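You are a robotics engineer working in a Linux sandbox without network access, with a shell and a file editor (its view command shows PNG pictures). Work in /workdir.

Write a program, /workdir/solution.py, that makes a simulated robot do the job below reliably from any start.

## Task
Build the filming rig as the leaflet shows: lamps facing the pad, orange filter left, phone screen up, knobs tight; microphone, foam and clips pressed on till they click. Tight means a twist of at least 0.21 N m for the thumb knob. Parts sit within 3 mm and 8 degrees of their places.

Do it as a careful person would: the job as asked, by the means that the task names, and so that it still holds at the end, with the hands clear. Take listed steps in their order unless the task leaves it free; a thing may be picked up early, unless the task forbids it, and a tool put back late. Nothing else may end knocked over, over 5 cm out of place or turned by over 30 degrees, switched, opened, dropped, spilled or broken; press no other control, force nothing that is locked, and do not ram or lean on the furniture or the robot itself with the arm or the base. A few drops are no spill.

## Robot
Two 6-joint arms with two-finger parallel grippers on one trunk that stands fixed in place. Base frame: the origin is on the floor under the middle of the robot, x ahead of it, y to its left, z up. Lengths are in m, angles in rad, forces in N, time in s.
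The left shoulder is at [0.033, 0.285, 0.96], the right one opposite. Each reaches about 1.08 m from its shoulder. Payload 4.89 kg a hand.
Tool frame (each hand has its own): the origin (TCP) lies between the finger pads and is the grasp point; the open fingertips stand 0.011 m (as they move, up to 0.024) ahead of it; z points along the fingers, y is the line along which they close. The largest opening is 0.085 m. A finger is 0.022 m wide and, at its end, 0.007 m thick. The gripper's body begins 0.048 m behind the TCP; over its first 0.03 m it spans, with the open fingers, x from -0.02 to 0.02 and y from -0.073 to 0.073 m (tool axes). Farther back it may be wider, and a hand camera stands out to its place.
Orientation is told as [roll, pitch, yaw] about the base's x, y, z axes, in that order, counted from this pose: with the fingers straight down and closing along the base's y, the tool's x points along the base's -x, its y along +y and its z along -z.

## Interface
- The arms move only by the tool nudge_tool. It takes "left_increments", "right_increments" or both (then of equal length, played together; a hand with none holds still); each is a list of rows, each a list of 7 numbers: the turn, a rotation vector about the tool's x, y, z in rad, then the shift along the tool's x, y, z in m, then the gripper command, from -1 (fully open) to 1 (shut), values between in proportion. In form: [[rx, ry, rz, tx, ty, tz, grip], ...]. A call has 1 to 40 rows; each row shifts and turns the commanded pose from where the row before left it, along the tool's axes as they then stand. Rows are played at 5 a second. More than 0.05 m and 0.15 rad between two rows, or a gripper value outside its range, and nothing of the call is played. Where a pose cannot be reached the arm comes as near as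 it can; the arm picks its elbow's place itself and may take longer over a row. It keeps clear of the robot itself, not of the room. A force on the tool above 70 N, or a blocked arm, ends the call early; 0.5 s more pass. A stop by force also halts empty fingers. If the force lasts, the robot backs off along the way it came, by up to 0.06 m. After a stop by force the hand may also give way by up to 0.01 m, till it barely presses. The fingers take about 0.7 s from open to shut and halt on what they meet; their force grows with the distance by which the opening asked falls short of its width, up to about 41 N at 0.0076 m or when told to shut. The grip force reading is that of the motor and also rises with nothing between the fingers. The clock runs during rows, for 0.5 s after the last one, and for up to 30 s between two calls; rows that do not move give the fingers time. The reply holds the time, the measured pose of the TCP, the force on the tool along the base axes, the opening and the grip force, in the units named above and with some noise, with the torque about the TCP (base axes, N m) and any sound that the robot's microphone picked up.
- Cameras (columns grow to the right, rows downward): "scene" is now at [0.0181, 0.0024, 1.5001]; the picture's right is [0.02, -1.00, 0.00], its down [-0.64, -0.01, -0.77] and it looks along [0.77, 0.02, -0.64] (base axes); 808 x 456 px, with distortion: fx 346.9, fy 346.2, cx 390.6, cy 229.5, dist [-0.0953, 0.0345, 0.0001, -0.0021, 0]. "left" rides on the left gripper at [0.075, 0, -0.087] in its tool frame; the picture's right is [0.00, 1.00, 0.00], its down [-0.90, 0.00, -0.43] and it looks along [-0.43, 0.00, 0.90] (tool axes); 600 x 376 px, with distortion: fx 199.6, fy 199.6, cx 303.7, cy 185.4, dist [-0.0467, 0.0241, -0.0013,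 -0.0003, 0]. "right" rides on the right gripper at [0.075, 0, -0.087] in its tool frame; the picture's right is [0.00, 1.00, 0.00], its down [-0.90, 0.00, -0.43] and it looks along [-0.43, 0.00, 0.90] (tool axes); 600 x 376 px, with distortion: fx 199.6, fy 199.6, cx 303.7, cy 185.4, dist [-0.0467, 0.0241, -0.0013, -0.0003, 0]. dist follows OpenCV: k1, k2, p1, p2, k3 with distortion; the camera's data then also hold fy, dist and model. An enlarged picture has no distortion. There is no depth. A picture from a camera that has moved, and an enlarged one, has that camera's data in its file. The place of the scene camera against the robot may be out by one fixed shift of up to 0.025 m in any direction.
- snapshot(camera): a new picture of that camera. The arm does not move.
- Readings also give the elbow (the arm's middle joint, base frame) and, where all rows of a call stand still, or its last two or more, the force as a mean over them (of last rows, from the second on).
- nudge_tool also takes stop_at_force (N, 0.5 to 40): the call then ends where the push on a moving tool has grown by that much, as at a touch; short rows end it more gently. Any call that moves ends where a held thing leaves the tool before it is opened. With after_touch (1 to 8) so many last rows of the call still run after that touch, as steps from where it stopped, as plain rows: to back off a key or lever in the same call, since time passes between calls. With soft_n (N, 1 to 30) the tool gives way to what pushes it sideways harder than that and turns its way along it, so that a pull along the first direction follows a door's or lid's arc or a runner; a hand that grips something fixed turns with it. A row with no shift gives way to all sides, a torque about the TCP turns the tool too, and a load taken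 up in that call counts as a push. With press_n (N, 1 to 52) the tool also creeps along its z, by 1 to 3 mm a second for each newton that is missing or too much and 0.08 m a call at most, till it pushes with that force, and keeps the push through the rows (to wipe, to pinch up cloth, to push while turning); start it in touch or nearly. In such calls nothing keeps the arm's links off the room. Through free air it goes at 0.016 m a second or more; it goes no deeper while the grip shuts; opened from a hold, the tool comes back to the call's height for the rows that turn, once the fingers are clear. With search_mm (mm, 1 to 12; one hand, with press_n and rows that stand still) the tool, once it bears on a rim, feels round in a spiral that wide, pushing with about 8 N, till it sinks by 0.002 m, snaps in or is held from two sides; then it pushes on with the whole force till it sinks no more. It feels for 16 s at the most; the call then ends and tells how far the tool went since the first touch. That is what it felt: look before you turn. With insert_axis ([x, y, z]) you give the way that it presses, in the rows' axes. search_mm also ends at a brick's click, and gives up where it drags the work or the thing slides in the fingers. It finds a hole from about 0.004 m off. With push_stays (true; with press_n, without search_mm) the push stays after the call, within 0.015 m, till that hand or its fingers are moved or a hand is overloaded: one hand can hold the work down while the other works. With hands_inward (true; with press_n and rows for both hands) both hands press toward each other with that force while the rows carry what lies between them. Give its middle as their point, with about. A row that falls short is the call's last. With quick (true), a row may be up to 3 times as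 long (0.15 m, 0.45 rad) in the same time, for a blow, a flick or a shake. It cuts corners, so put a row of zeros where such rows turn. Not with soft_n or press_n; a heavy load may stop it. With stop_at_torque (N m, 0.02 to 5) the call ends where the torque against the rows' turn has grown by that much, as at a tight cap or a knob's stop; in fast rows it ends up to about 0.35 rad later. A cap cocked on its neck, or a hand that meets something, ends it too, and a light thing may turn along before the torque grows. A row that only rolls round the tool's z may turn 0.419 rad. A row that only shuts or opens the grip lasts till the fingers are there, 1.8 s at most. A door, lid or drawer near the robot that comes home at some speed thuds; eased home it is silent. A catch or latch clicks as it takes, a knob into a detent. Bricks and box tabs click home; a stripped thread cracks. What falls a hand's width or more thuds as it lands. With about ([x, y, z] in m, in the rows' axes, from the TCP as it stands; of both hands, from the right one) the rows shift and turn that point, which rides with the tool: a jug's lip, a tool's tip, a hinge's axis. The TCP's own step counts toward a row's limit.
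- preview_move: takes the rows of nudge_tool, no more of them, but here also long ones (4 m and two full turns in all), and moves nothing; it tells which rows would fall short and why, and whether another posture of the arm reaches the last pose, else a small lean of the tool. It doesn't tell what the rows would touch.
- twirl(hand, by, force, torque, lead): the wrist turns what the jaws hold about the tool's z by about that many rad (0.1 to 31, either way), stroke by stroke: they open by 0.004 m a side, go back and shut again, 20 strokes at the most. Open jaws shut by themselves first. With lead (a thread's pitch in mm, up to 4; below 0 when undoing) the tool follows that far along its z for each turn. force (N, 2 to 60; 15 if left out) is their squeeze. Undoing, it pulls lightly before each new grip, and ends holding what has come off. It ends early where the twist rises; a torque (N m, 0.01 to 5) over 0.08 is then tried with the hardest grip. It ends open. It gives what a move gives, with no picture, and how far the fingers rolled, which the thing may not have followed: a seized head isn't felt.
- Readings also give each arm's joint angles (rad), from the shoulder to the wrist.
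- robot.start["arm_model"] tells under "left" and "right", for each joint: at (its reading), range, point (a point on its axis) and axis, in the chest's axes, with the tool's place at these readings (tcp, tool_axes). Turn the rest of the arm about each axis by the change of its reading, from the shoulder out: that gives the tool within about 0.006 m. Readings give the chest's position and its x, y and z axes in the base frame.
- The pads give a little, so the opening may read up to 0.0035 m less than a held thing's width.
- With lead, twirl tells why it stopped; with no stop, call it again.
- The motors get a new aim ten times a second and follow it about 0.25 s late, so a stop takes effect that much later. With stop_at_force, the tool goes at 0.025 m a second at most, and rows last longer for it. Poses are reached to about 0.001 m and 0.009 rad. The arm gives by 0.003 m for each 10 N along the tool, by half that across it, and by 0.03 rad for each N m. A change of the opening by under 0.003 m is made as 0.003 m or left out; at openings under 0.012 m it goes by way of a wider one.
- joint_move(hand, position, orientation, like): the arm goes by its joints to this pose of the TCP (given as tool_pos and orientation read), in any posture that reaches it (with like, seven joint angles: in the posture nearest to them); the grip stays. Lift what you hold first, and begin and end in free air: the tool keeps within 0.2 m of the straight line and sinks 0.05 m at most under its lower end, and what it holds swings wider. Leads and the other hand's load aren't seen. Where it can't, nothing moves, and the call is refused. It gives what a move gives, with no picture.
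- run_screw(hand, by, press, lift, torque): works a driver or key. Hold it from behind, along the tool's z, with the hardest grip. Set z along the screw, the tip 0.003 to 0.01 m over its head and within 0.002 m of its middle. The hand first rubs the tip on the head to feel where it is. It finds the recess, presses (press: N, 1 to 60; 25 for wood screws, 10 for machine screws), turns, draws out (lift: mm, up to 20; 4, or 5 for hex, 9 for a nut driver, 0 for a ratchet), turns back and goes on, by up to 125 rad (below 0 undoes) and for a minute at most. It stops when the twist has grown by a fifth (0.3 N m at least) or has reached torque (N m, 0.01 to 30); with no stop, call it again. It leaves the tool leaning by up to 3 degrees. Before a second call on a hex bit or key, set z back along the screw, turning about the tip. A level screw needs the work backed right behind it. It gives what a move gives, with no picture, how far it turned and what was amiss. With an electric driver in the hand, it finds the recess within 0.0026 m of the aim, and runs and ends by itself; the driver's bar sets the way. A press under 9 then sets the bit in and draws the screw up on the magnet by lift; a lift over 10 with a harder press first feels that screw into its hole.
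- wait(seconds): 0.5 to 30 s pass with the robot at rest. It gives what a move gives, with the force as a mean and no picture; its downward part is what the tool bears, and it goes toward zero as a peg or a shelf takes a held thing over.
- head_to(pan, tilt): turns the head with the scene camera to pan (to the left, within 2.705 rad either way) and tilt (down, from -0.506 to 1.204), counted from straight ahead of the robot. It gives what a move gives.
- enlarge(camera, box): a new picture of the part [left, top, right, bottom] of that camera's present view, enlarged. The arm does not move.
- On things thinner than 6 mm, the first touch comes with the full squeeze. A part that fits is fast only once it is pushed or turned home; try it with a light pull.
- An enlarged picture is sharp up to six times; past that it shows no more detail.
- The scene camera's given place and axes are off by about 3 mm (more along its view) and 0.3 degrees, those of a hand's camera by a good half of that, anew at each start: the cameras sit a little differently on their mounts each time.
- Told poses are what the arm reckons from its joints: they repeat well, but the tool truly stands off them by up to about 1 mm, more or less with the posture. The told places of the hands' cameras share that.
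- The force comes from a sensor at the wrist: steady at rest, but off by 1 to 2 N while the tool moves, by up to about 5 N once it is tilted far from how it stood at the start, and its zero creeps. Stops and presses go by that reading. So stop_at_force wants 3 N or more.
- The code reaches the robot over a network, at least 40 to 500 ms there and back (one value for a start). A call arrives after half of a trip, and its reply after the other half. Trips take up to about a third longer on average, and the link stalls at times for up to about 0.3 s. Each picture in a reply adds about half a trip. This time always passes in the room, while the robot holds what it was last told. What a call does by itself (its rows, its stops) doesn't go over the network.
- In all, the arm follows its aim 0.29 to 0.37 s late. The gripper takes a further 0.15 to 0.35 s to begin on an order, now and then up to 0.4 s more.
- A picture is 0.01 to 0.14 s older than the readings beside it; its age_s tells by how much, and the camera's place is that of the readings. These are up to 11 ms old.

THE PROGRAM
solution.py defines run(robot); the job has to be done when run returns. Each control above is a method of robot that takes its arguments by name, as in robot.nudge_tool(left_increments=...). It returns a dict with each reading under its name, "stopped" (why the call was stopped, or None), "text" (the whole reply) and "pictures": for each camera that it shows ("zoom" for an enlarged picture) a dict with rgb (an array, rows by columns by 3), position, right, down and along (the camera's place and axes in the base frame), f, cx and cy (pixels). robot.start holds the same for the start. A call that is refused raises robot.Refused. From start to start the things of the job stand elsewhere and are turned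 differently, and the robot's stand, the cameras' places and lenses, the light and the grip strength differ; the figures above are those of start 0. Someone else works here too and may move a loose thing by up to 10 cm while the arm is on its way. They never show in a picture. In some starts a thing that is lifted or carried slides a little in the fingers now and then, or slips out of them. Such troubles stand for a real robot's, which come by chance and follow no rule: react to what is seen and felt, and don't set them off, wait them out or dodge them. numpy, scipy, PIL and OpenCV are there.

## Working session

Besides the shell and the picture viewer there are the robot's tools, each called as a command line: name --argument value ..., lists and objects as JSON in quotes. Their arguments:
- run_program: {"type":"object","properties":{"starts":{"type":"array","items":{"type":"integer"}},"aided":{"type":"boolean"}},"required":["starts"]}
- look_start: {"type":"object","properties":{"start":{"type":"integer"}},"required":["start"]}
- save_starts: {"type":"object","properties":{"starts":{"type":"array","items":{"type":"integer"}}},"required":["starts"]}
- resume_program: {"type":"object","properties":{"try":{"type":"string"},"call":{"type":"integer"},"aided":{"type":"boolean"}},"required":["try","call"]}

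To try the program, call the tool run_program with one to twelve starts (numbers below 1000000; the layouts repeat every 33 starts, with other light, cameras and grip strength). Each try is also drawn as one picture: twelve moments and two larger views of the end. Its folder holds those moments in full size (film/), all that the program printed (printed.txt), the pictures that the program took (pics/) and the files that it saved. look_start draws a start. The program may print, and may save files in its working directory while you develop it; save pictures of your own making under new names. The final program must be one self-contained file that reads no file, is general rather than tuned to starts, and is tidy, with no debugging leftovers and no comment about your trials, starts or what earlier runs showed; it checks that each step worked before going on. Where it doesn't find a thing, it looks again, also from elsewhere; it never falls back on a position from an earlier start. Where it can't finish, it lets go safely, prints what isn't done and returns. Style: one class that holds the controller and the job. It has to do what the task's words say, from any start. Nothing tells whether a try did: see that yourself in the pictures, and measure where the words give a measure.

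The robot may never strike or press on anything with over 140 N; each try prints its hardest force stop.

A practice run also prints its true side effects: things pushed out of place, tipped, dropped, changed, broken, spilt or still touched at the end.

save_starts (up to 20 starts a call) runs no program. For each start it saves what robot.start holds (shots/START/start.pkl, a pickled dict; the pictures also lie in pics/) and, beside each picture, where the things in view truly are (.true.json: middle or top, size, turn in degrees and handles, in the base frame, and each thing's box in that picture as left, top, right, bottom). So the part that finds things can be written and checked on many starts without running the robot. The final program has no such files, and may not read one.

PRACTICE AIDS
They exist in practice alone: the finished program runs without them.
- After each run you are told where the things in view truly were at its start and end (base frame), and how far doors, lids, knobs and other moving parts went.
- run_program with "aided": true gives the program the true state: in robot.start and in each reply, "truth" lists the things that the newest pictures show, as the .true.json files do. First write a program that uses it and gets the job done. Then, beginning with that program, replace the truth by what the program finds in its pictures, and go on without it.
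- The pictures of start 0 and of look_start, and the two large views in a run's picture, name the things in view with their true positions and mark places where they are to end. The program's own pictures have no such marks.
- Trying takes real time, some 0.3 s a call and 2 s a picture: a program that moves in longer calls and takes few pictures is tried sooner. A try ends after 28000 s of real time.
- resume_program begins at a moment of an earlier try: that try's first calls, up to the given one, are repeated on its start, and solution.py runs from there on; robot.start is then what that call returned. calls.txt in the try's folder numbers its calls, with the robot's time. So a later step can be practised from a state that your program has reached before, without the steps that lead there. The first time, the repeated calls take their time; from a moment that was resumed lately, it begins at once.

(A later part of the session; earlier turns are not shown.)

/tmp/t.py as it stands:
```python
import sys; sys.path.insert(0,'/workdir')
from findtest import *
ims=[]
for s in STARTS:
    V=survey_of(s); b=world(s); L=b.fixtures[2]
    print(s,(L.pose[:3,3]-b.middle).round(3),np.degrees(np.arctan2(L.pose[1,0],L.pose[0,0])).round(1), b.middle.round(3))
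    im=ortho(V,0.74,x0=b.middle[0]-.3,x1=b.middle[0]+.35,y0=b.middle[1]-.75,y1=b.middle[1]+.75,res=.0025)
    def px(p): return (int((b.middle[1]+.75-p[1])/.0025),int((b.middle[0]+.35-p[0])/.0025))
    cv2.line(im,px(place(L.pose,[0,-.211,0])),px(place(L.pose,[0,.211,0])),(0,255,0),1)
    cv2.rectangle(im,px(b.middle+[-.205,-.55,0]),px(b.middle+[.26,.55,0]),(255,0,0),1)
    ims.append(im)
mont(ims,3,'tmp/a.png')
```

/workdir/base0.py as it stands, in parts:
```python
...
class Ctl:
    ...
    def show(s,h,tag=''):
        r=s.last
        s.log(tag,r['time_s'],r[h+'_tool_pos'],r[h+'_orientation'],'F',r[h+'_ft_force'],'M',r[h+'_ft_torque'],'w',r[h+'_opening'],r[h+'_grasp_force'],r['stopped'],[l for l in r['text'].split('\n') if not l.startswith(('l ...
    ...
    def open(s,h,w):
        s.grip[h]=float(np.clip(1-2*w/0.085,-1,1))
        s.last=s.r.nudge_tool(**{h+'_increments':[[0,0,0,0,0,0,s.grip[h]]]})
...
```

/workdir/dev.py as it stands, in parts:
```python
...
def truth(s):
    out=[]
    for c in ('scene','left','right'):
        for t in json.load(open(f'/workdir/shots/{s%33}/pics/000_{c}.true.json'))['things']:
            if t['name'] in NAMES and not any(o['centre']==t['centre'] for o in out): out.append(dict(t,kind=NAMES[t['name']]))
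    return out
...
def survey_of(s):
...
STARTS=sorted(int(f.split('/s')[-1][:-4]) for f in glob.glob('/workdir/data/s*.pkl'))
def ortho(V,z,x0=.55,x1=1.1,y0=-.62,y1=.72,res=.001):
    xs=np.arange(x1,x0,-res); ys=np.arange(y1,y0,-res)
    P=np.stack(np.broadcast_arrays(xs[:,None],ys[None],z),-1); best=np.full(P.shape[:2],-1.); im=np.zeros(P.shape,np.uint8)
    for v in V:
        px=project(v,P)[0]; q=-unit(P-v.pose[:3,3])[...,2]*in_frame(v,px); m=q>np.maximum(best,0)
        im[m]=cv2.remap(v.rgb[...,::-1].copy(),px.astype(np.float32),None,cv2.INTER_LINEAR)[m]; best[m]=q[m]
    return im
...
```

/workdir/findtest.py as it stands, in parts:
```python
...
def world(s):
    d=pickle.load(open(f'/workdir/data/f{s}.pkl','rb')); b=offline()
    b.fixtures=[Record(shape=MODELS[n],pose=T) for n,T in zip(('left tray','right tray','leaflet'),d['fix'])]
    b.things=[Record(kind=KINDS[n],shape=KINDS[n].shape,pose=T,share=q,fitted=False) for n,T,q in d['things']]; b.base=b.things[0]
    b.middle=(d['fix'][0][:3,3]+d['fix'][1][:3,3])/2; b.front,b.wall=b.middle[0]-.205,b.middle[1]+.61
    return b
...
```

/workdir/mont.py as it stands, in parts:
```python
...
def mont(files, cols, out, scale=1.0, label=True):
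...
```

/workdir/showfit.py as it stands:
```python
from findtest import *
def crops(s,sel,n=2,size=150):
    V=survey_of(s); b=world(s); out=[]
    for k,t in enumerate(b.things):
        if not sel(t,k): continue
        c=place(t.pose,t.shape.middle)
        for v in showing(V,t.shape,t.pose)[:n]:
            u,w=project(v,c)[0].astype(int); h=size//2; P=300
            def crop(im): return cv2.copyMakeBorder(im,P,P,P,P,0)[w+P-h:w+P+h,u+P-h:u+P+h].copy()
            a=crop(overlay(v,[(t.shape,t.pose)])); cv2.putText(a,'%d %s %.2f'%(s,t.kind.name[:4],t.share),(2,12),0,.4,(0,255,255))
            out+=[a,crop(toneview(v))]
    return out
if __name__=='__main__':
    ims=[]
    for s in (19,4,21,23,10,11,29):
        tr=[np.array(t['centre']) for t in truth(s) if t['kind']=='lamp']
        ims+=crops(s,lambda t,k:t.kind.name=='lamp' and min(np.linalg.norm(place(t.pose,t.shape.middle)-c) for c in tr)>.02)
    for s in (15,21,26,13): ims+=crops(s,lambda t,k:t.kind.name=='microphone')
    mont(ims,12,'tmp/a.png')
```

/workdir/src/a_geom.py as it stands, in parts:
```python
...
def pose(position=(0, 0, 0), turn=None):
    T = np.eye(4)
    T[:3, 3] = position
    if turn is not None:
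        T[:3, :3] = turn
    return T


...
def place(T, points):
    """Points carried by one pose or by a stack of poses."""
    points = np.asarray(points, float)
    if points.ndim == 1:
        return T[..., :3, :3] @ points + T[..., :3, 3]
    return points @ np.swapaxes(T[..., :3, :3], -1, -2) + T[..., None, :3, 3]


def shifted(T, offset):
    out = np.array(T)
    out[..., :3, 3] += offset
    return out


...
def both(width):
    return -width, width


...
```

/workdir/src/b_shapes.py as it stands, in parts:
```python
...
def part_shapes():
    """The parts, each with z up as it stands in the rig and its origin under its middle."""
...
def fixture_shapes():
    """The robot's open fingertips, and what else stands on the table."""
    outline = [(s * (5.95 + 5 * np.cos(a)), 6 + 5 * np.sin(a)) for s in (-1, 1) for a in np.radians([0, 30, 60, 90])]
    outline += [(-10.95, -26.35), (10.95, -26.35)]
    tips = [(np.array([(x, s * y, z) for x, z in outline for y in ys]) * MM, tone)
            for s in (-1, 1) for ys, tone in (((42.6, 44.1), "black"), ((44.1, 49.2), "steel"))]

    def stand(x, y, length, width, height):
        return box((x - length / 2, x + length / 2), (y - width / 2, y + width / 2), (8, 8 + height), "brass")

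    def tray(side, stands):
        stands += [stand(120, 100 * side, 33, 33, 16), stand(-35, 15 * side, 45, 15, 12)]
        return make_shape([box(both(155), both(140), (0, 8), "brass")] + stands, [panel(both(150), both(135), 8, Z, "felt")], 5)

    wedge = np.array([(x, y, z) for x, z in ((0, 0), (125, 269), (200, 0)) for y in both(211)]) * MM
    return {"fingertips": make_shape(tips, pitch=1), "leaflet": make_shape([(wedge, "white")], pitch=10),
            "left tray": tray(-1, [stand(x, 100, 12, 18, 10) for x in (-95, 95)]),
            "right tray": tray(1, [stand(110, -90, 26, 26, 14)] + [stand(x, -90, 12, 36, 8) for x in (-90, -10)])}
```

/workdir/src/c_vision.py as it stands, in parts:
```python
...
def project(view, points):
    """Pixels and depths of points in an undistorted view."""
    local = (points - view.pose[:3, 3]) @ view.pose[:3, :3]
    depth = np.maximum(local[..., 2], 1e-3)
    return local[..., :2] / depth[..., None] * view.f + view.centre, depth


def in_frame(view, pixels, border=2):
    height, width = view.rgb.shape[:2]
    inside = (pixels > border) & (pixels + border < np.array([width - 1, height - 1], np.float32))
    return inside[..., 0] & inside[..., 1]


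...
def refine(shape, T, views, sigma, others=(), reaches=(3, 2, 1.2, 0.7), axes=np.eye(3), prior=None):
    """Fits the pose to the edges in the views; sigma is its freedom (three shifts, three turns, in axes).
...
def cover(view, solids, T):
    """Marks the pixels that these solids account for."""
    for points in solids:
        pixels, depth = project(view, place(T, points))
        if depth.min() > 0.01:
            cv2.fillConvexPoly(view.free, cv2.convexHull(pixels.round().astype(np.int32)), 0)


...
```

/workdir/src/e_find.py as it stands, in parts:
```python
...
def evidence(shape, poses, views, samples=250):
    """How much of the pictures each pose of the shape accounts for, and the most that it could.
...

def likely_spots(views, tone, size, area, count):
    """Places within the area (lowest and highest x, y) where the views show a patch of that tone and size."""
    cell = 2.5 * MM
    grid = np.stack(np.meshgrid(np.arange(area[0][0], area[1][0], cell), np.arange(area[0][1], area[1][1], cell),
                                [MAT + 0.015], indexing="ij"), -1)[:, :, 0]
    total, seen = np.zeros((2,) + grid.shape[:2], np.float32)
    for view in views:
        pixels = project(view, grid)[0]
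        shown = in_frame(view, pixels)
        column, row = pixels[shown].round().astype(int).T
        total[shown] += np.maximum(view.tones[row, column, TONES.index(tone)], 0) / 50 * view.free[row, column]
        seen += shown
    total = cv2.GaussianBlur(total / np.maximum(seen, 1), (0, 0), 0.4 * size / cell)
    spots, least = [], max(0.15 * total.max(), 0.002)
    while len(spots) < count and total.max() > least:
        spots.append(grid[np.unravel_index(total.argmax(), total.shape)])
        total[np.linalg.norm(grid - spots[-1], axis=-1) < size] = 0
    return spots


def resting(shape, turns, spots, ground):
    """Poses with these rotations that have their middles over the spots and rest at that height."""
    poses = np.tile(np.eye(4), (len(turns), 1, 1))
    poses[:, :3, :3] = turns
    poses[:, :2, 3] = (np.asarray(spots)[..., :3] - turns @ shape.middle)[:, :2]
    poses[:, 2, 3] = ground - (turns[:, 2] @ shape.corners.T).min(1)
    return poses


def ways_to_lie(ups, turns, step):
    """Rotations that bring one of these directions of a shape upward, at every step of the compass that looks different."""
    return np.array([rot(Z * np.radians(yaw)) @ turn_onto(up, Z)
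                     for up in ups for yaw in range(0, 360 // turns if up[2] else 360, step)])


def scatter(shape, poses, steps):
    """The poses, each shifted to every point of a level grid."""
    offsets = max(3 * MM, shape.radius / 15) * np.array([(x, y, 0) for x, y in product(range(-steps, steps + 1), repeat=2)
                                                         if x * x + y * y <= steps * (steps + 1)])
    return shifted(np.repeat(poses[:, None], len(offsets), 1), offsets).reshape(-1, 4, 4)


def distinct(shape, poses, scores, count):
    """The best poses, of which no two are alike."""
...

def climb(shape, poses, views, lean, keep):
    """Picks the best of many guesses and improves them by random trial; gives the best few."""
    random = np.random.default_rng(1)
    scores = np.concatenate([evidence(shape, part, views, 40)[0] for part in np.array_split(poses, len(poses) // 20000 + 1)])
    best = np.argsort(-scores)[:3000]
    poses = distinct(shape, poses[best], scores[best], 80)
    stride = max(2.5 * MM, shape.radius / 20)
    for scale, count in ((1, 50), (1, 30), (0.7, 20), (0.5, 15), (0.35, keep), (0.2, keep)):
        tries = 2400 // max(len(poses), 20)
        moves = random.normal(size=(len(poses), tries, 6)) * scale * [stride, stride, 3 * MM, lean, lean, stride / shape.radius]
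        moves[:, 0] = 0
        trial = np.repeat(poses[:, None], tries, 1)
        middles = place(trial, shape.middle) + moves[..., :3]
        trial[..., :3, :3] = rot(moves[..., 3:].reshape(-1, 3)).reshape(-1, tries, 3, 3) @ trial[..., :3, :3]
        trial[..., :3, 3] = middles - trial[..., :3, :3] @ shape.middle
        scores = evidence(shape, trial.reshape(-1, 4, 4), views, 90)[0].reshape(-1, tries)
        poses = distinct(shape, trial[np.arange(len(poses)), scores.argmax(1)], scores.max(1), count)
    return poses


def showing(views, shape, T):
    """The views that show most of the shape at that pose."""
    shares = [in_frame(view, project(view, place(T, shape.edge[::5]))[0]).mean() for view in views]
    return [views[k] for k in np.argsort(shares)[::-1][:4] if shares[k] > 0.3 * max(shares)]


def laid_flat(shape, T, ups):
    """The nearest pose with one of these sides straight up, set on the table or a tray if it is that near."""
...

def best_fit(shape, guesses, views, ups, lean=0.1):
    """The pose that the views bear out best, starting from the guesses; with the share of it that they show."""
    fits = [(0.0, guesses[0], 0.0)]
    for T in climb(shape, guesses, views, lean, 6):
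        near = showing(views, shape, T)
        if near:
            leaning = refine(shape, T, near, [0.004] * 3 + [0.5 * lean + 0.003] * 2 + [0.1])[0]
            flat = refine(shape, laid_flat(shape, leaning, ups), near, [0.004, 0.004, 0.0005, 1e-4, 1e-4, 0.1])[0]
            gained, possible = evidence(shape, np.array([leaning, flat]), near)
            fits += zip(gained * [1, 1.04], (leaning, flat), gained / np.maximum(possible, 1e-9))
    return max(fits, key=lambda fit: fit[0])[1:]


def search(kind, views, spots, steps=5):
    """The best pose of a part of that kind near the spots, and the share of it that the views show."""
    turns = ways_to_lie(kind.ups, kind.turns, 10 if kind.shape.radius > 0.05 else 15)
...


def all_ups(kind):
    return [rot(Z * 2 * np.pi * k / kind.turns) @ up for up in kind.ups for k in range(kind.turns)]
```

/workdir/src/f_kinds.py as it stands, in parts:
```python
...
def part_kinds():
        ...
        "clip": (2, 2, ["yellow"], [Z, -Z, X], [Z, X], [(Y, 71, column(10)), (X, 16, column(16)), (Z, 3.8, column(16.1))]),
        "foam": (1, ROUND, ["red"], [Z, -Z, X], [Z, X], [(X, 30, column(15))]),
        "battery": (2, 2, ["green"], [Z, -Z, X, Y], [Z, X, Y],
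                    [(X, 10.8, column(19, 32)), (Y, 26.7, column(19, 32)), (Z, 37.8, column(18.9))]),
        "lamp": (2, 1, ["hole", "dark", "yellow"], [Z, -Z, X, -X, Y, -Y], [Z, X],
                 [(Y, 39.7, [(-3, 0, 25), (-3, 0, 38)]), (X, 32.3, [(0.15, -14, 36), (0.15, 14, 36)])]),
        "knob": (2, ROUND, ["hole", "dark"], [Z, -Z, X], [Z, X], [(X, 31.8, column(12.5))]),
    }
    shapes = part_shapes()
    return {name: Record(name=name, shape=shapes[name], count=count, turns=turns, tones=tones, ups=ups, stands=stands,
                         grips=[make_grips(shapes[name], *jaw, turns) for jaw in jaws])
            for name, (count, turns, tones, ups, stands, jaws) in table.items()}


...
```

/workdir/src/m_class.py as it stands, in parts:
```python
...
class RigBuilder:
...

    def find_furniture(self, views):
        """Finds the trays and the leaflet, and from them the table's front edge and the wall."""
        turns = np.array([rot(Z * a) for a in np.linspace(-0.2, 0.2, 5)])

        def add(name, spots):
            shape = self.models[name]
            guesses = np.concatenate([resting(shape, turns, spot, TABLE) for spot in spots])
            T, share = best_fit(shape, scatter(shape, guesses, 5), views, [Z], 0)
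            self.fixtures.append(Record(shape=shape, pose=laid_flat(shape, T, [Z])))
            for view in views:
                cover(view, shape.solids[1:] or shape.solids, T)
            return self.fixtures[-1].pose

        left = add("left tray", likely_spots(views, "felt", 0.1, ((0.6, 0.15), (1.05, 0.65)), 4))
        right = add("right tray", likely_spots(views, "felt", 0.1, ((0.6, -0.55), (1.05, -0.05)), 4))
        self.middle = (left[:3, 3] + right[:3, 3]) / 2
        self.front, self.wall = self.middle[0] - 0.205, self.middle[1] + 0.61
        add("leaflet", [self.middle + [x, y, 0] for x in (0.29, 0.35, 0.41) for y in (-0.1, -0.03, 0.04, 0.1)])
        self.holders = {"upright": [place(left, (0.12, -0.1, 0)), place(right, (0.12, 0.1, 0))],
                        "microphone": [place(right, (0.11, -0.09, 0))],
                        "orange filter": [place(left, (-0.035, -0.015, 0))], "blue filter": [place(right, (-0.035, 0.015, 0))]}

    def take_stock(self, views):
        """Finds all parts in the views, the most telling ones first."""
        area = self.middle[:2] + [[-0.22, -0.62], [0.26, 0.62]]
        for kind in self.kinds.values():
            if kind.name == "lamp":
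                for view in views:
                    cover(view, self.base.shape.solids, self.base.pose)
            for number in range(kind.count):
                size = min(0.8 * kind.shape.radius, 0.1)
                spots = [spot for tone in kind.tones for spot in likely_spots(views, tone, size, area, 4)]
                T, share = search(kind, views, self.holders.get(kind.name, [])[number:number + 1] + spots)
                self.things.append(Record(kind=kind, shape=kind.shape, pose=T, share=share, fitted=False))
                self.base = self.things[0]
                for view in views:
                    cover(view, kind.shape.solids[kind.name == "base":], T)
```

View /workdir/tmp/a.png

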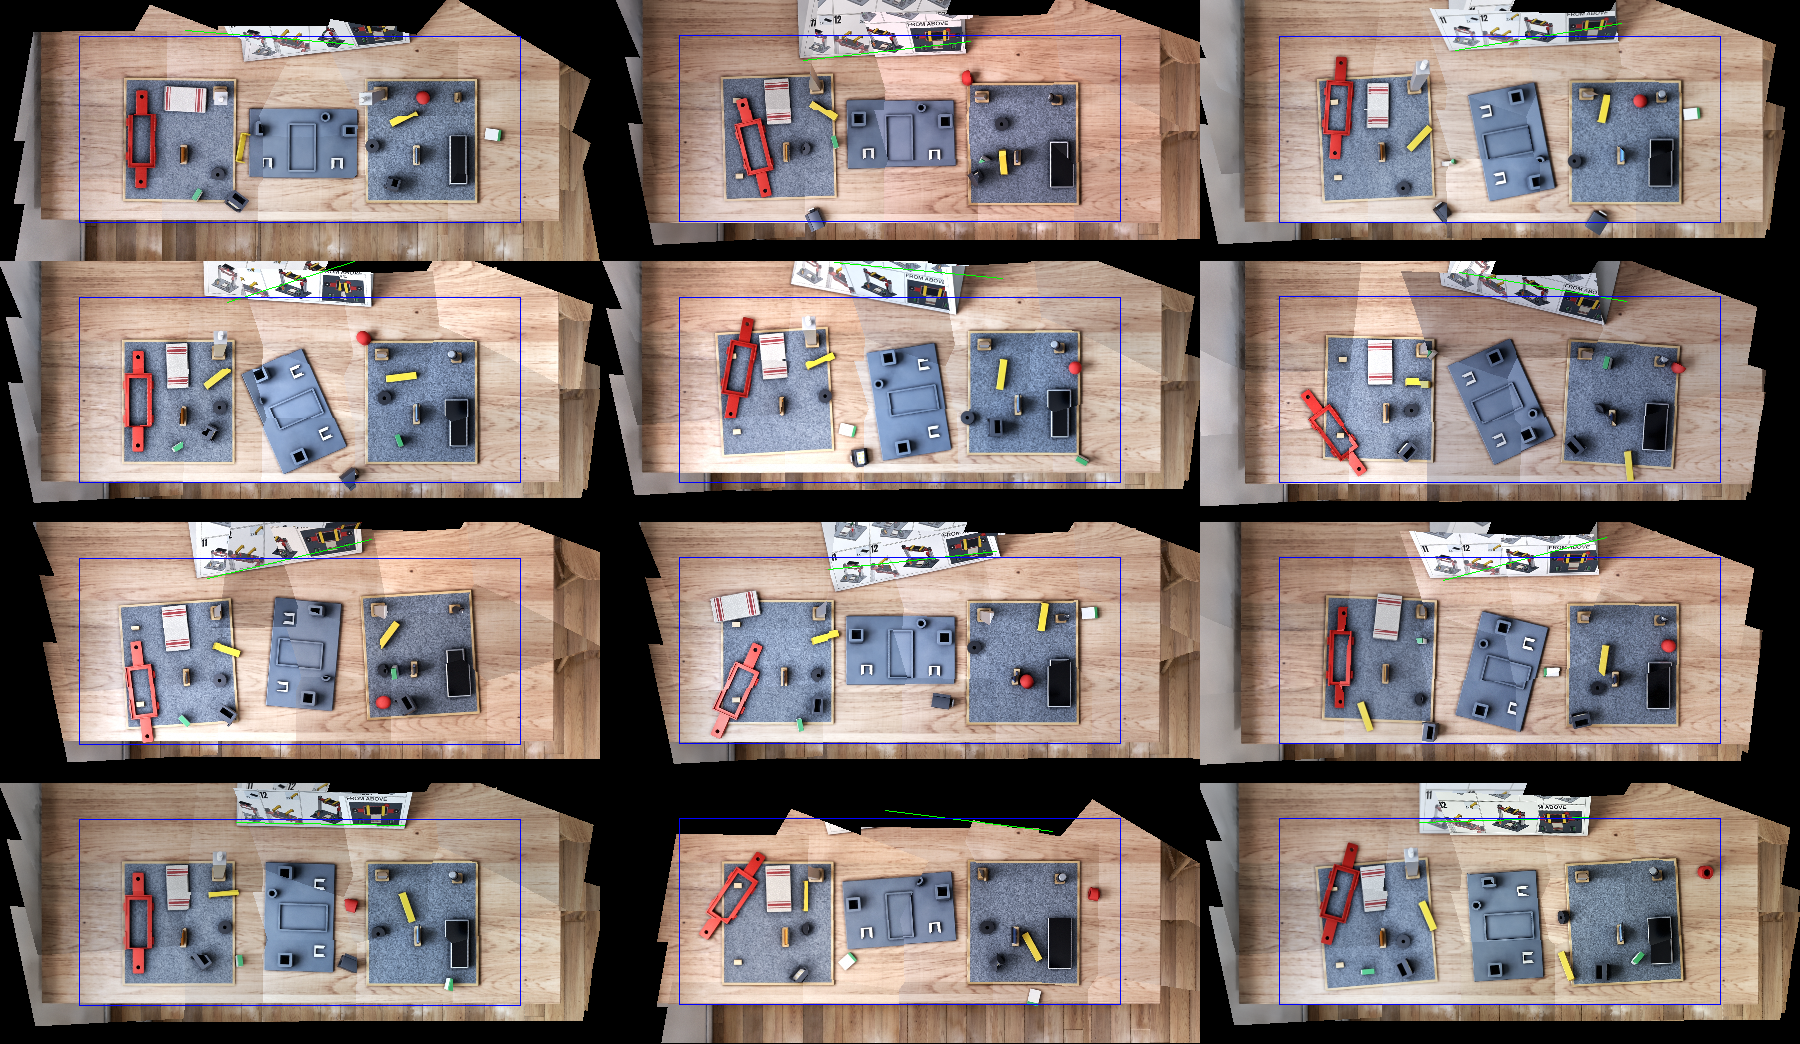

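```bash
cd /workdir; python - <<'E'
s=open('src/e_find.py').read()
a=s.index('def likely_spots'); b=s.index('def resting')
s=s[:a]+'''def sampled(views, maps, points):
    """The mean of the views' maps at the points; zero where no view shows them."""
    total, seen = np.zeros((2,) + points.shape[:-1], np.float32)
    for view, values in zip(views, maps):
        pixels = project(view, points)[0]
        shown = in_frame(view, pixels)
        column, row = pixels[shown].round().astype(int).T
        total[shown] += values[row, column]
        seen += shown
    return total / np.maximum(seen, 1)


def likely_spots(views, tone, size, area, count):
    """Places within the area (lowest and highest x, y) where the views show a patch of that tone and size."""
    cell = 2.5 * MM
    grid = np.stack(np.meshgrid(np.arange(area[0][0], area[1][0], cell), np.arange(area[0][1], area[1][1], cell),
                                [MAT + 0.015], indexing="ij"), -1)[:, :, 0]
    total = sampled(views, [np.maximum(view.tones[..., TONES.index(tone)], 0) / 50 * view.free for view in views], grid)
    total = cv2.GaussianBlur(total, (0, 0), 0.4 * size / cell)
    spots, least = [], max(0.15 * total.max(), 0.002)
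    while len(spots) < count and total.max() > least:
        spots.append(grid[np.unravel_index(total.argmax(), total.shape)])
        total[np.linalg.norm(grid - spots[-1], axis=-1) < size] = 0
    return spots


def leaflet_pose(views, middle):
    """Where the wood behind the trays gives way to the white foot of the leaflet, or else to what was not seen."""
    poses = np.array([pose(middle + x * X, rot(yaw * Z)) for x in np.arange(0.18, 0.36, 0.004) for yaw in np.arange(-0.26, 0.27, 0.02)])
    probes = np.array([[(x, y, 0) for y in np.arange(-0.13, 0.13, 0.004)] for x in (-0.012, -0.005, 0.004)])
    warmth = sampled(views, [np.log(view.soft[..., 0] / view.soft[..., 2]) for view in views], place(poses[:, None], probes))
    return poses[np.argmax(np.median(warmth[:, :2].min(1) - warmth[:, 2], 1))]


'''+s[b:]
s=s.replace('''def showing(''','''def worth(shape, poses, views, samples=250):
    """The evidence for each pose beyond what any background gives."""
    gained, possible = evidence(shape, poses, views, samples)
    return gained - 0.15 * possible


def showing(''')
s=s.replace("evidence(shape, part, views, 40)[0]","worth(shape, part, views, 40)").replace("evidence(shape, trial.reshape(-1, 4, 4), views, 90)[0]","worth(shape, trial.reshape(-1, 4, 4), views, 90)")
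s=s.replace("fits += zip(gained * [1, 1.04], (leaning","fits += zip((gained - 0.2 * possible) * [1, 1.08], (leaning").replace("fits = [(0.0, guesses[0], 0.0)]","fits = [(-np.inf, guesses[0], 0.0)]")
open('src/e_find.py','w').write(s)
s=open('src/c_vision.py').read()
s=s.replace('''        if depth.min() > 0.01:
            cv2.fillConvexPoly(view.free, cv2.convexHull(pixels.round().astype(np.int32)), 0)''','''        if np.sum(depth > 0.02) > 2:
            cv2.fillConvexPoly(view.free, cv2.convexHull(pixels[depth > 0.02].round().astype(np.int32)), 0)''')
open('src/c_vision.py','w').write(s)
s=open('src/b_shapes.py').read()
s=s.replace("for x, z in ((0, 0), (125, 269), (200, 0)) for y in both(211)]","for x, z in ((0, 0), (60, 129), (125, 269), (200, 0)) for y in range(-300, 301, 100)]")
open('src/b_shapes.py','w').write(s)
s=open('src/m_class.py').read()
a=s.index('    def find_furniture')
s=s[:a]+'''    def find_furniture(self, views):
        """Finds the trays with their holders and the leaflet, and from them the table's front edge and the wall."""
        turns = np.array([rot(Z * yaw) for yaw in np.linspace(-0.2, 0.2, 5)])
        for name, area in (("left tray", ((0.6, 0.15), (1.05, 0.65))), ("right tray", ((0.6, -0.55), (1.05, -0.05)))):
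            shape = self.models[name]
            guesses = np.concatenate([resting(shape, turns, spot, TABLE) for spot in likely_spots(views, "felt", 0.1, area, 4)])
            T = laid_flat(shape, best_fit(shape, scatter(shape, guesses, 5), views, [Z], 0)[0], [Z])
            self.fixtures.append(Record(shape=shape, pose=T))
        left, right = (tray.pose for tray in self.fixtures)
        self.middle = (left[:3, 3] + right[:3, 3]) / 2
        self.front, self.wall = self.middle[0] - 0.195, self.middle[1] + 0.61
        self.fixtures.append(Record(shape=self.models["leaflet"], pose=leaflet_pose(views, self.middle)))
        self.holders = {"upright": [left @ pose((0.12, -0.1, 0.008)), right @ pose((0.12, 0.1, 0.008))],
                        "microphone": [right @ pose((0.11, -0.09, 0.008))],
                        "orange filter": [left @ pose((-0.035, -0.015, 0.008), rot(Z * np.pi / 2))],
                        "blue filter": [right @ pose((-0.035, 0.015, 0.008), rot(Z * np.pi / 2))]}
        for view, fixture in product(views, self.fixtures):
            cover(view, fixture.shape.solids[1:] or fixture.shape.solids, fixture.pose)

    def take_stock(self, views):
        """Finds all parts in the views, the most telling ones first."""
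        area = self.middle[:2] + [[-0.22, -0.57], [0.24, 0.57]]
        for kind in self.kinds.values():
            if kind.name == "lamp":
                for view in views:
                    cover(view, self.base.shape.solids, self.base.pose)
            for number in range(kind.count):
                T, share = None, 0.0
                if kind.name in self.holders:
                    T, share = best_fit(kind.shape, scatter(kind.shape, self.holders[kind.name][number][None], 1), views, [Z], 0.01)
                spots = [spot for tone in kind.tones for spot in likely_spots(views, tone, 0.8 * kind.shape.radius, area, 4)]
                if share < 0.15 and spots:
                    T, share = search(kind, views, spots)
                self.things.append(Record(kind=kind, shape=kind.shape, pose=T, share=share, fitted=False))
                self.base = self.things[0]
                for view in views:
                    cover(view, kind.shape.solids[kind.name == "base":], T)
'''
open('src/m_class.py','w').write(s)
E
sed -i 's/b.middle\[0\]-.205/b.middle[0]-.195/' findtest.py
export OMP_NUM_THREADS=1 OPENBLAS_NUM_THREADS=1; python -c "import findtest"; (python findtest.py 0 4 7 10 11 13 & python findtest.py 15 19 21 23 26 29; wait); python /tmp/t.py | tr '\n' ' '
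```

```text
15 t=25 bas 0.82, bri 0.77, pho 0.79, pad 0.59, ora 0.39, blu 0.53, upr 0.50, upr 0.55, mic 0.61, cli 0.89, cli 0.80, foa 0.73 [!! e8 tilt 180/0 dy 0], bat 0.70, bat 0.38, lam 0.47, lam 0.38 [!! e285 tilt 99/0 dy 123], kno 0.68, kno 0.59
0 t=26 bas 0.81, bri 0.78, pho 0.74, pad 0.59, ora 0.65, blu 0.48 [!! e8 tilt 2/0 dy 0], upr 0.59, upr 0.62 [!! e10 tilt 0/0 dy 0], mic 0.64, cli 0.86, cli 0.72 [!! e4 tilt 175/148 dy -0], foa 0.77 [!! e9 tilt 180/0 dy 0], bat 0.69, bat 0.65, lam 0.44, lam 0.37, kno 0.68, kno 0.50
19 t=16 bas 0.87, bri 0.75, pho 0.72, pad 0.59, ora 0.50, blu 0.48, upr 0.47, upr 0.53, mic 0.59, cli 0.85, cli 0.83, foa 0.88, bat 0.71, bat 0.65, lam 0.41, lam 0.42 [!! e261 tilt 110/0 dy -89], kno 0.64, kno 0.67
4 t=26 bas 0.74, bri 0.76, pho 0.71, pad 0.57, ora 0.47 [!! e7 tilt 1/0 dy 0], blu 0.56, upr 0.45, upr 0.47, mic 0.60, cli 0.91, cli 0.62, foa 0.96, bat 0.76, bat 0.48 [!! e6 tilt 0/0 dy 3], lam 0.38 [!! e265 tilt 103/90 dy -11], lam 0.35 [!! e312 tilt 67/90 dy -15], kno 0.71, kno 0.75
21 t=24 bas 0.80, bri 0.84, pho 0.70, pad 0.51, ora 0.51, blu 0.52, upr 0.46, upr 0.52, mic 0.63, cli 0.81, cli 0.88, foa 0.76 [!! e8 tilt 180/0 dy 0], bat 0.61 [!! e5 tilt 98/90 dy 86], bat 0.48, lam 0.50, lam 0.34, kno 0.41, kno 0.42
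7 t=21 bas 0.85, bri 0.80, pho 0.75, pad 0.62, ora 0.45, blu 0.46, upr 0.47, upr 0.47, mic 0.59, cli 0.89, cli 0.74, foa 0.97, bat 0.63, bat 0.52, lam 0.52, lam 0.39, kno 0.65, kno 0.58
23 t=24 bas 0.85, bri 0.75, pho 0.75, pad 0.63, ora 0.34, blu 0.35, upr 0.51, upr 0.52, mic 0.64, cli 0.87, cli 0.76, foa 0.92, bat 0.67, bat 0.42, lam 0.33 [!! e292 tilt 104/0 dy -22], lam 0.35, kno 0.45, kno 0.43
10 t=21 bas 0.84, bri 0.73 [!! e5 tilt 180/0 dy -0], pho 0.75, pad 0.62, ora 0.41 [!! e7 tilt 1/0 dy 0], blu 0.50, upr 0.55, upr 0.46, mic 0.65, cli 0.88, cli 0.66, foa 0.72 [!! e10 tilt 160/22 dy 0], bat 0.67, bat 0.63, lam 0.46, lam 0.42 [!! e314 tilt 101/0 dy -56], kno 0.69, kno 0.51
26 t=23 bas 0.76, bri 0.79, pho 0.73 [!! e7 tilt 8/0 dy 0], pad 0.58, ora 0.40 [!! e10 tilt 0/0 dy 0], blu 0.64, upr 0.46, upr 0.56, mic 0.66, cli 0.84, cli 0.94, foa 0.93, bat 0.67, bat 0.68, lam 0.43, lam 0.37, kno 0.63, kno 0.57
11 t=24 bas 0.89, bri 0.77 [!! e6 tilt 165/10 dy -0], pho 0.71, pad 0.61, ora 0.30, blu 0.59, upr 0.08 [!! e55 tilt 1/0 dy 0], upr 0.47, mic 0.59, cli 0.90, cli 0.65, foa 0.74 [!! e8 tilt 180/0 dy 0], bat 0.56, bat 0.72, lam 0.39, lam 0.37 [!! e406 tilt 112/90 dy 111], kno 0.60, kno 0.47
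29 t=22 bas 0.82, bri 0.69 [!! e7 tilt 180/10 dy -0], pho 0.61 [!! e9 tilt 14/0 dy 6], pad 0.60, ora 0.20 [!! e7 tilt 1/0 dy 0], blu 0.42, upr 0.51, upr 0.53, mic 0.71, cli 0.77, cli 0.76, foa 0.85, bat 0.61, bat 0.74, lam 0.36 [!! e290 tilt 99/0 dy -25], lam 0.25, kno 0.68, kno 0.31
13 t=25 bas 0.82, bri 0.78, pho 0.65, pad 0.51, ora 0.74, blu 0.37, upr 0.44, upr 0.54, mic 0.68, cli 0.84, cli 0.76 [!! e7 tilt 5/0 dy -0], foa 0.72 [!! e9 tilt 180/0 dy 0], bat 0.71 [!! e6 tilt 0/0 dy -1], bat 0.61, lam 0.41, lam 0.31, kno 0.45, kno 0.42
0 [0.22 0.   0.  ] 6.9 [0.83 0.06 0.74] 4 [0.21 0.   0.  ] 1.1 [0.79 0.11 0.74] 7 [0.23 0.   0.  ] 3.4 [0.78 0.02 0.74] 10 [0.25 0.   0.  ] -3.4 [0.78 0.06 0.74] 11 [0.24 0.   0.  ] -9.2 [0.76 0.06 0.74] 13 [0.26 0.   0.  ] -14.9 [ 0.79 -0.03  0.74] 15 [0.24 0.   0.  ] 9.2 [0.78 0.15 0.74] 19 [0.21 0.   0.  ] 11.5 [0.78 0.16 0.74] 21 [0.22 0.   0.  ] 1.1 [ 0.78 -0.04  0.74] 23 [0.24 0.   0.  ] -1.1 [0.78 0.06 0.74] 26 [0.24 0.   0.  ] -1.1 [0.88 0.16 0.74] 29 [0.22 0.   0.  ] -0.0 [0.78 0.06 0.74] 
```

```bash
cd /workdir; python - <<'E'
s=open('src/e_find.py').read()
a=s.index('def climb'); b=s.index('def worth')
s=s[:a]+'''def climb(shape, poses, views, lean, grounds):
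    """Picks the best of many guesses and improves them by random trial, resting at one of these heights; gives the best few."""
    random = np.random.default_rng(1)
    scores = np.concatenate([worth(shape, part, views, 40) for part in np.array_split(poses, len(poses) // 20000 + 1)])
    best = np.argsort(-scores)[:3000]
    poses = distinct(shape, poses[best], scores[best], 80)
    stride = max(2.5 * MM, shape.radius / 20)
    for scale, count in ((1, 50), (1, 30), (0.7, 20), (0.5, 15), (0.35, 6), (0.2, 6)):
        tries = 2400 // max(len(poses), 20)
        trial = np.repeat(poses, tries, 0)
        moves = random.normal(size=(len(trial), 6)) * scale * [stride, stride, 0, lean, lean, stride / shape.radius]
        trial = resting(shape, rot(moves[:, 3:]) @ trial[:, :3, :3], place(trial, shape.middle) + moves[:, :3],
                        random.choice(grounds, len(trial))).reshape(-1, tries, 4, 4)
        trial[:, 0] = poses
        scores = worth(shape, trial.reshape(-1, 4, 4), views, 90).reshape(-1, tries)
        poses = distinct(shape, trial[np.arange(len(poses)), scores.argmax(1)], scores.max(1), count)
    return poses


'''+s[b:]
a=s.index('def best_fit'); b=s.index('def all_ups')
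s=s[:a]+'''def best_fit(shape, guesses, views, ups, lean, grounds):
    """The pose that the views bear out best, starting from the guesses; with the share of it that they show."""
    fits = [(-np.inf, guesses[0], 0.0)]
    for T in climb(shape, guesses, views, lean, grounds):
        near = showing(views, shape, T)
        if near:
            leaning = refine(shape, T, near, [0.004, 0.004, 0.001] + [0.5 * lean + 0.003] * 2 + [0.1])[0]
            flat = refine(shape, laid_flat(shape, leaning, ups), near, [0.004, 0.004, 0.0005, 1e-4, 1e-4, 0.1])[0]
            gained, possible = evidence(shape, np.array([leaning, flat]), near)
            fits += zip((gained - 0.2 * possible) * [1, 1.08], (leaning, flat), gained / np.maximum(possible, 1e-9))
    return max(fits, key=lambda fit: fit[0])[1:]


def search(kind, views, spots, steps=5):
    """The best pose of a part of that kind near the spots, and the share of it that the views show."""
    turns = ways_to_lie(kind.ups, kind.turns, 10 if kind.shape.radius > 0.05 else 15)
    guesses = np.concatenate([resting(kind.shape, turns, spot, np.mean(kind.grounds)) for spot in spots])
    guesses = scatter(kind.shape, guesses, steps * (1 + (len(kind.ups) == 1)))
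    return best_fit(kind.shape, guesses, views, all_ups(kind), 0.1 * (kind.name != "base"), kind.grounds)


'''+s[b:]
open('src/e_find.py','w').write(s)
s=open('src/f_kinds.py').read()
s=s.replace('''    shapes = part_shapes()
''','''    grounds = {"base": [TABLE], "bridge": [TABLE, MAT, MAT + 0.01], "phone": [TABLE, MAT, MAT + 0.008]}
    shapes = part_shapes()
''').replace("                         grips=[make","                         grounds=grounds.get(name, [TABLE, MAT]), grips=[make")
open('src/f_kinds.py','w').write(s)
s=open('src/m_class.py').read()
s=s.replace("views, [Z], 0)[0], [Z])","views, [Z], 0, [TABLE])[0], [Z])").replace("[None], 1), views, [Z], 0.01)","[None], 3), views, [Z], 0.01, [MAT])")
s=s.replace('''        for view, fixture in product(views, self.fixtures):
            cover(view, fixture.shape.solids[1:] or fixture.shape.solids, fixture.pose)
''','''        for view in views:
            self.mask(view, self.fixtures)

    def mask(self, view, things):
        """Marks what these things and the wall hide in the view; parts may lie on the plates of trays and base."""
        for thing in things:
            cover(view, thing.shape.solids[thing.shape.radius > 0.15:] or thing.shape.solids, thing.pose)
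        cover(view, [np.array([(x, y, 0) for x in (-0.4, 0, 0.4) for y in (0.635, 0.9)])], pose(self.middle))
''').replace('''                    cover(view, kind.shape.solids[kind.name == "base":], T)''','''                    self.mask(view, self.things[-1:])''')
open('src/m_class.py','w').write(s)
E
export OMP_NUM_THREADS=1 OPENBLAS_NUM_THREADS=1; python -c "import findtest"; (python findtest.py 0 4 7 10 11 13 & python findtest.py 15 19 21 23 26 29; wait); cat > /tmp/t.py <<'E'
import sys; sys.path.insert(0,'/workdir')
from findtest import *
ims=[]
for s in STARTS:
    V=survey_of(s); b=world(s)
    im=ortho(V,0.748,x0=b.middle[0]-.25,x1=b.middle[0]+.25,y0=b.middle[1]-.56,y1=b.middle[1]+.56,res=.0019)
    for f in b.fixtures[:2]:
        for p in place(f.pose,f.shape.edge): cv2.circle(im,(int((b.middle[1]+.56-p[1])/.0019),int((b.middle[0]+.25-p[0])/.0019)),0,(0,255,0))
    ims.append(im)
mont(ims,3,'tmp/a.png')
E
python /tmp/t.py
```

```text
Traceback (most recent call last):
  File "/workdir/findtest.py", line 33, in <module>
    V=survey_of(s); b=offline(); t0=time.time(); b.find_furniture(V); b.take_stock(V)
                                                 ~~~~~~~~~~~~~~~~^^^
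  File "rig", line 1015, in find_furniture
    self.mask(view, self.fixtures)
    ~~~~~~~~~^^^^^^^^^^^^^^^^^^^^^
  File "rig", line 1020, in mask
    cover(view, thing.shape.solids[thing.shape.radius > 0.15:] or thing.shape.solids, thing.pose)
                ~~~~~~~~~~~~~~~~~~^^^^^^^^^^^^^^^^^^^^^^^^^^^^
TypeError: slice indices must be integers or None or have an __index__ method
Traceback (most recent call last):
  File "/workdir/findtest.py", line 33, in <module>
    V=survey_of(s); b=offline(); t0=time.time(); b.find_furniture(V); b.take_stock(V)
                                                 ~~~~~~~~~~~~~~~~^^^
  File "rig", line 1015, in find_furniture
    self.mask(view, self.fixtures)
    ~~~~~~~~~^^^^^^^^^^^^^^^^^^^^^
  File "rig", line 1020, in mask
    cover(view, thing.shape.solids[thing.shape.radius > 0.15:] or thing.shape.solids, thing.pose)
                ~~~~~~~~~~~~~~~~~~^^^^^^^^^^^^^^^^^^^^^^^^^^^^
TypeError: slice indices must be integers or None or have an __index__ method
```

View /workdir/tmp/a.png

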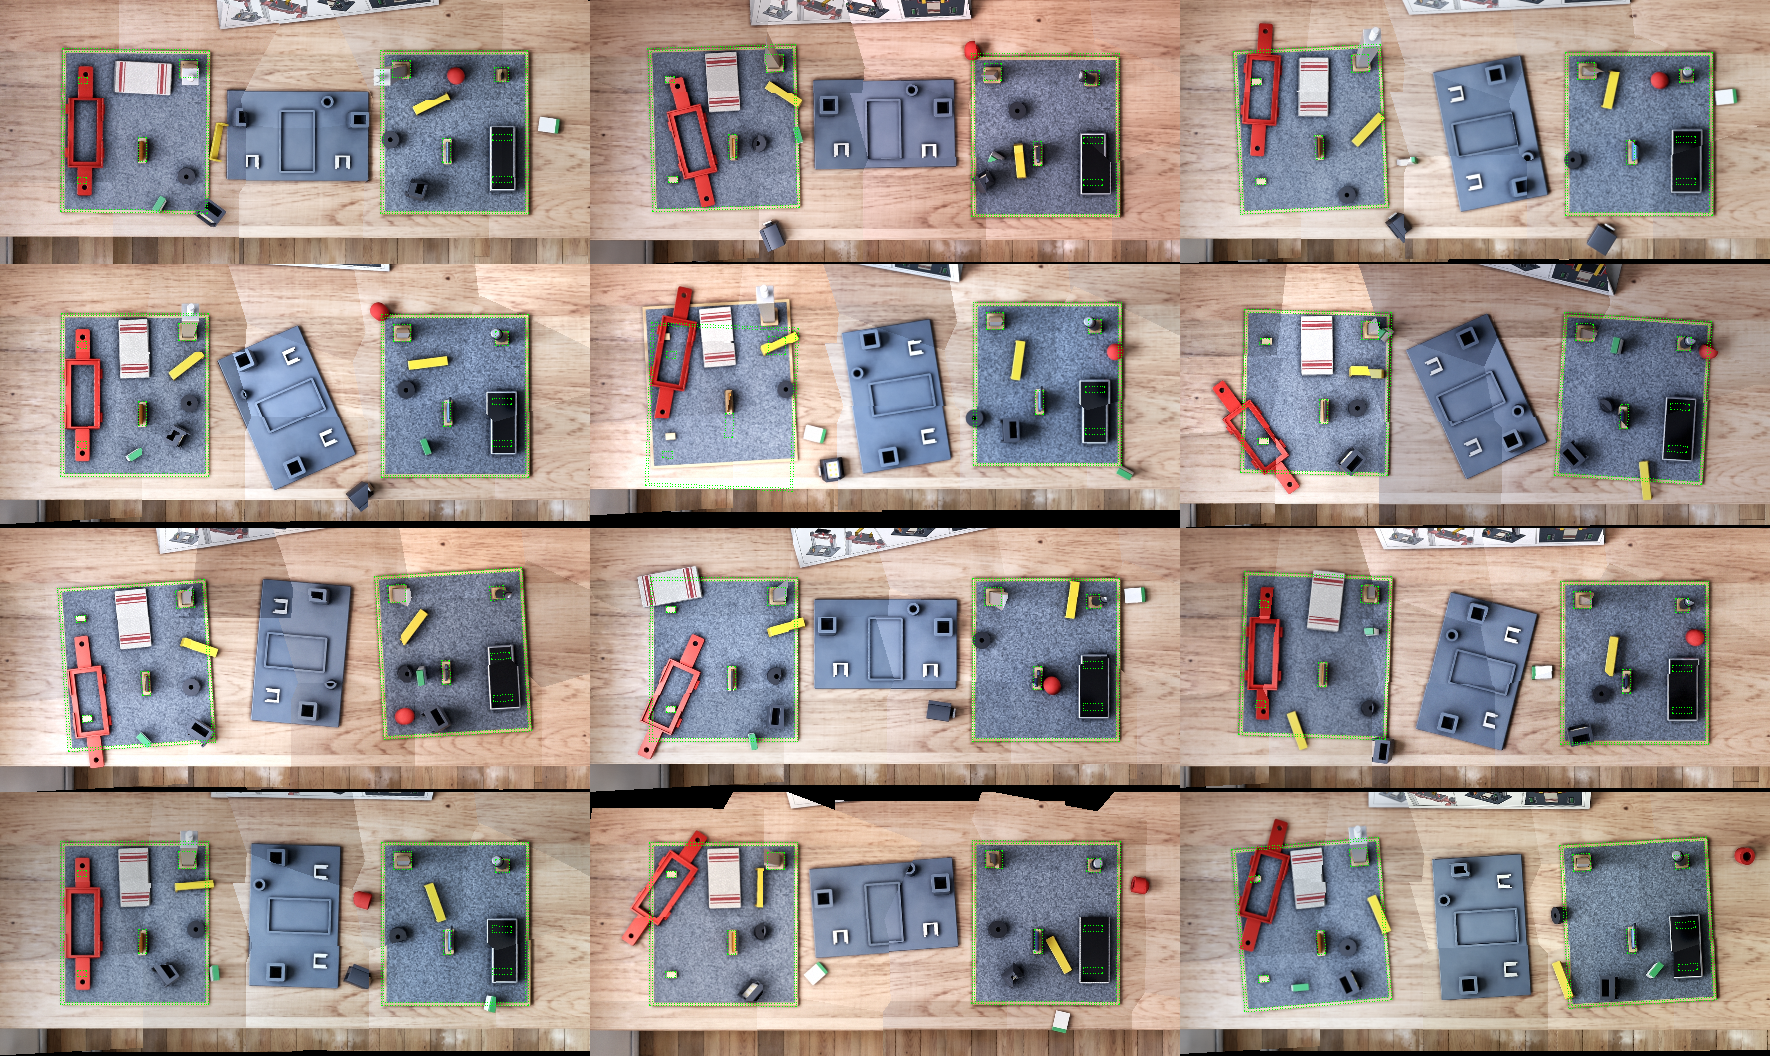

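```bash
cd /workdir; python - <<'E'
s=open('src/m_class.py').read()
a=s.index("        turns = np.array([rot(Z * yaw) for yaw in np.linspace(-0.2"); b=s.index("        left, right = (tray.pose")
s=s[:a]+'''        middles = np.array(list(product(np.arange(0.72, 0.95, 0.008), np.arange(-0.11, 0.23, 0.008), [TABLE])))
        trays = []
        for name, side in SIDE.items():
            shape, turned = self.models[name + " tray"], [pose(-0.305 * side * Y, rot(yaw * Z)) for yaw in np.arange(-0.16, 0.17, 0.04)]
            poses = shifted(np.tile(turned, (len(middles), 1, 1, 1)), middles[:, None])
            trays.append((shape, poses, worth(shape, poses.reshape(-1, 4, 4), views, 120).reshape(len(middles), -1)))
        best = np.argmax(sum(scores.max(1) for _, _, scores in trays))
        for shape, poses, scores in trays:
            T = refine(shape, poses[best, scores[best].argmax()], views, [0.01, 0.01, 1e-5, 1e-5, 1e-5, 0.04], reaches=(10, 6, 4, 2))[0]
            self.fixtures.append(Record(shape=shape, pose=T))
'''+s[b:]
s=s.replace("thing.shape.solids[thing.shape.radius > 0.15:]","thing.shape.solids[int(thing.shape.radius > 0.15):]")
open('src/m_class.py','w').write(s)
E
export OMP_NUM_THREADS=1 OPENBLAS_NUM_THREADS=1; python -c "import findtest"; (python findtest.py 0 4 7 10 11 13 & python findtest.py 15 19 21 23 26 29; wait); python - <<'E'
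from findtest import *
for s in STARTS:
    b=world(s); print(s,b.middle.round(4),(b.fixtures[0].pose[:3,3]-b.fixtures[1].pose[:3,3]).round(4),end='; ')
E
```

```text
15 t=34 bas 0.82, bri 0.67 [!! e6 tilt 180/0 dy 0], pho 0.76, pad 0.59, ora 0.39 [!! e8 tilt 7/0 dy 0], blu 0.49, upr 0.00 [!! e19 tilt 2/0 dy 0], upr 0.55, mic 0.62, cli 0.89, cli 0.80, foa 0.73 [!! e8 tilt 180/0 dy 0], bat 0.70, bat 0.52, lam 0.47, lam 0.35, kno 0.68, kno 0.59
0 t=36 bas 0.82, bri 0.79, pho 0.83, pad 0.59, ora 0.44, blu 0.57, upr 0.59, upr 0.59, mic 0.64, cli 0.86, cli 0.64 [!! e6 tilt 180/148 dy -0], foa 0.76 [!! e8 tilt 180/0 dy 0], bat 0.69, bat 0.65, lam 0.44, lam 0.37, kno 0.69, kno 0.49
19 t=21 bas 0.87, bri 0.75, pho 0.78, pad 0.59, ora 0.52, blu 0.50, upr 0.47, upr 0.53, mic 0.59, cli 0.85, cli 0.88, foa 0.87, bat 0.71, bat 0.65, lam 0.41, lam 0.36 [!! e259 tilt 105/0 dy -153], kno 0.67, kno 0.65
4 t=26 bas 0.73, bri 0.76, pho 0.73, pad 0.57 [!! e6 tilt 11/0 dy -1], ora 0.44, blu 0.55, upr 0.37, upr 0.48, mic 0.62, cli 0.90, cli 0.60, foa 0.95, bat 0.77, bat 0.41 [!! e1 tilt 2/0 dy 10], lam 0.42 [!! e254 tilt 100/90 dy 157], lam 0.28 [!! e298 tilt 101/90 dy 48], kno 0.71, kno 0.74
21 t=22 bas 0.80, bri 0.84, pho 0.65 [!! e7 tilt 7/0 dy 2], pad 0.52, ora 0.47, blu 0.45, upr 0.45, upr 0.52, mic 0.66, cli 0.80, cli 0.84, foa 0.75 [!! e8 tilt 180/0 dy 0], bat 0.63, bat 0.50, lam 0.50, lam 0.30, kno 0.41, kno 0.37
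7 t=26 bas 0.85, bri 0.79, pho 0.73, pad 0.62, ora 0.46, blu 0.47, upr 0.06 [!! e20 tilt 0/0 dy 0], upr 0.46, mic 0.59, cli 0.89, cli 0.73, foa 0.97, bat 0.66, bat 0.52, lam 0.52, lam 0.39, kno 0.65, kno 0.71
23 t=29 bas 0.85, bri 0.75, pho 0.74, pad 0.63, ora 0.33, blu 0.40, upr 0.51, upr 0.52, mic 0.65, cli 0.87, cli 0.72, foa 0.92, bat 0.67, bat 0.42, lam 0.33 [!! e287 tilt 101/0 dy 35], lam 0.33, kno 0.41, kno 0.44
10 t=30 bas 0.84, bri 0.74, pho 0.72, pad 0.62, ora 0.20, blu 0.56, upr 0.55, upr 0.47, mic 0.65, cli 0.88, cli 0.71, foa 0.96, bat 0.67, bat 0.64, lam 0.46, lam 0.42 [!! e314 tilt 105/0 dy -135], kno 0.69, kno 0.49
26 t=27 bas 0.76, bri 0.79, pho 0.74, pad 0.58, ora 0.49, blu 0.64, upr 0.45, upr 0.54, mic 0.66, cli 0.84, cli 0.82, foa 0.93, bat 0.68, bat 0.68, lam 0.43, lam 0.37, kno 0.63, kno 0.56
11 t=26 bas 0.89, bri 0.68 [!! e7 tilt 0/10 dy -1], pho 0.71, pad 0.61, ora 0.36, blu 0.47, upr 0.41, upr 0.44, mic 0.58, cli 0.89, cli 0.76, foa 0.74 [!! e8 tilt 180/0 dy 0], bat 0.57, bat 0.72, lam 0.36 [!! e401 tilt 101/90 dy 89], lam 0.29, kno 0.59, kno 0.46
29 t=27 bas 0.77, bri 0.66 [!! e5 tilt 0/10 dy -0], pho 0.74, pad 0.60, ora 0.43, blu 0.42, upr 0.51, upr 0.47, mic 0.70, cli 0.71, cli 0.72, foa 0.85, bat 0.61, bat 0.74, lam 0.35, lam 0.36 [!! e294 tilt 104/0 dy 169], kno 0.67, kno 0.32
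13 t=24 bas 0.82, bri 0.78, pho 0.71, pad 0.51, ora 0.28 [!! e9 tilt 2/0 dy 0], blu 0.38, upr 0.09 [!! e22 tilt 1/0 dy 0], upr 0.58, mic 0.66, cli 0.86, cli 0.71, foa 0.71 [!! e9 tilt 180/0 dy 0], bat 0.62, bat 0.57, lam 0.39, lam 0.32, kno 0.44, kno 0.42
0 [0.83 0.06 0.74] [ 0.    0.61 -0.  ]; 4 [0.78 0.11 0.74] [-0.    0.61  0.  ]; 7 [0.78 0.01 0.74] [-0.    0.61  0.  ]; 10 [0.78 0.06 0.74] [ 0.    0.61 -0.  ]; 11 [0.78 0.06 0.74] [0.   0.61 0.  ]; 13 [ 0.78 -0.02  0.74] [0.   0.61 0.  ]; 15 [0.8  0.15 0.74] [ 0.    0.61 -0.  ]; 19 [0.78 0.16 0.74] [-0.    0.61 -0.  ]; 21 [ 0.78 -0.04  0.74] [0.01 0.61 0.  ]; 23 [0.78 0.06 0.74] [-0.    0.61 -0.  ]; 26 [0.88 0.15 0.74] [-0.    0.61  0.  ]; 29 [0.78 0.05 0.74] [-0.    0.61 -0.  ]; 
```

```bash
cd /workdir; export OMP_NUM_THREADS=1 OPENBLAS_NUM_THREADS=1; python - <<'E'
from showfit import *
ims=[]
for s in (19,4,23,10,11,29):
    tr=[np.array(t['centre']) for t in truth(s) if t['kind']=='lamp']
    sel=lambda t,k:t.kind.name=='lamp' and min(np.linalg.norm(place(t.pose,t.shape.middle)-c) for c in tr)>.02
    ims+=crops(s,sel,2,220); b=world(s)
    print([(t.pose[:3,3]-b.middle).round(3) for t in b.things if sel(t,0)])
mont(ims,8,'tmp/a.png')
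E
```

```text
[array([-0.22,  0.47,  0.03])]
[array([-0.24,  0.46,  0.04]), array([-0.24,  0.51,  0.03])]
[array([-0.24,  0.51,  0.03])]
[array([-0.21,  0.53,  0.04])]
[array([-0.24,  0.51,  0.04])]
[array([-0.21,  0.54,  0.04])]
```

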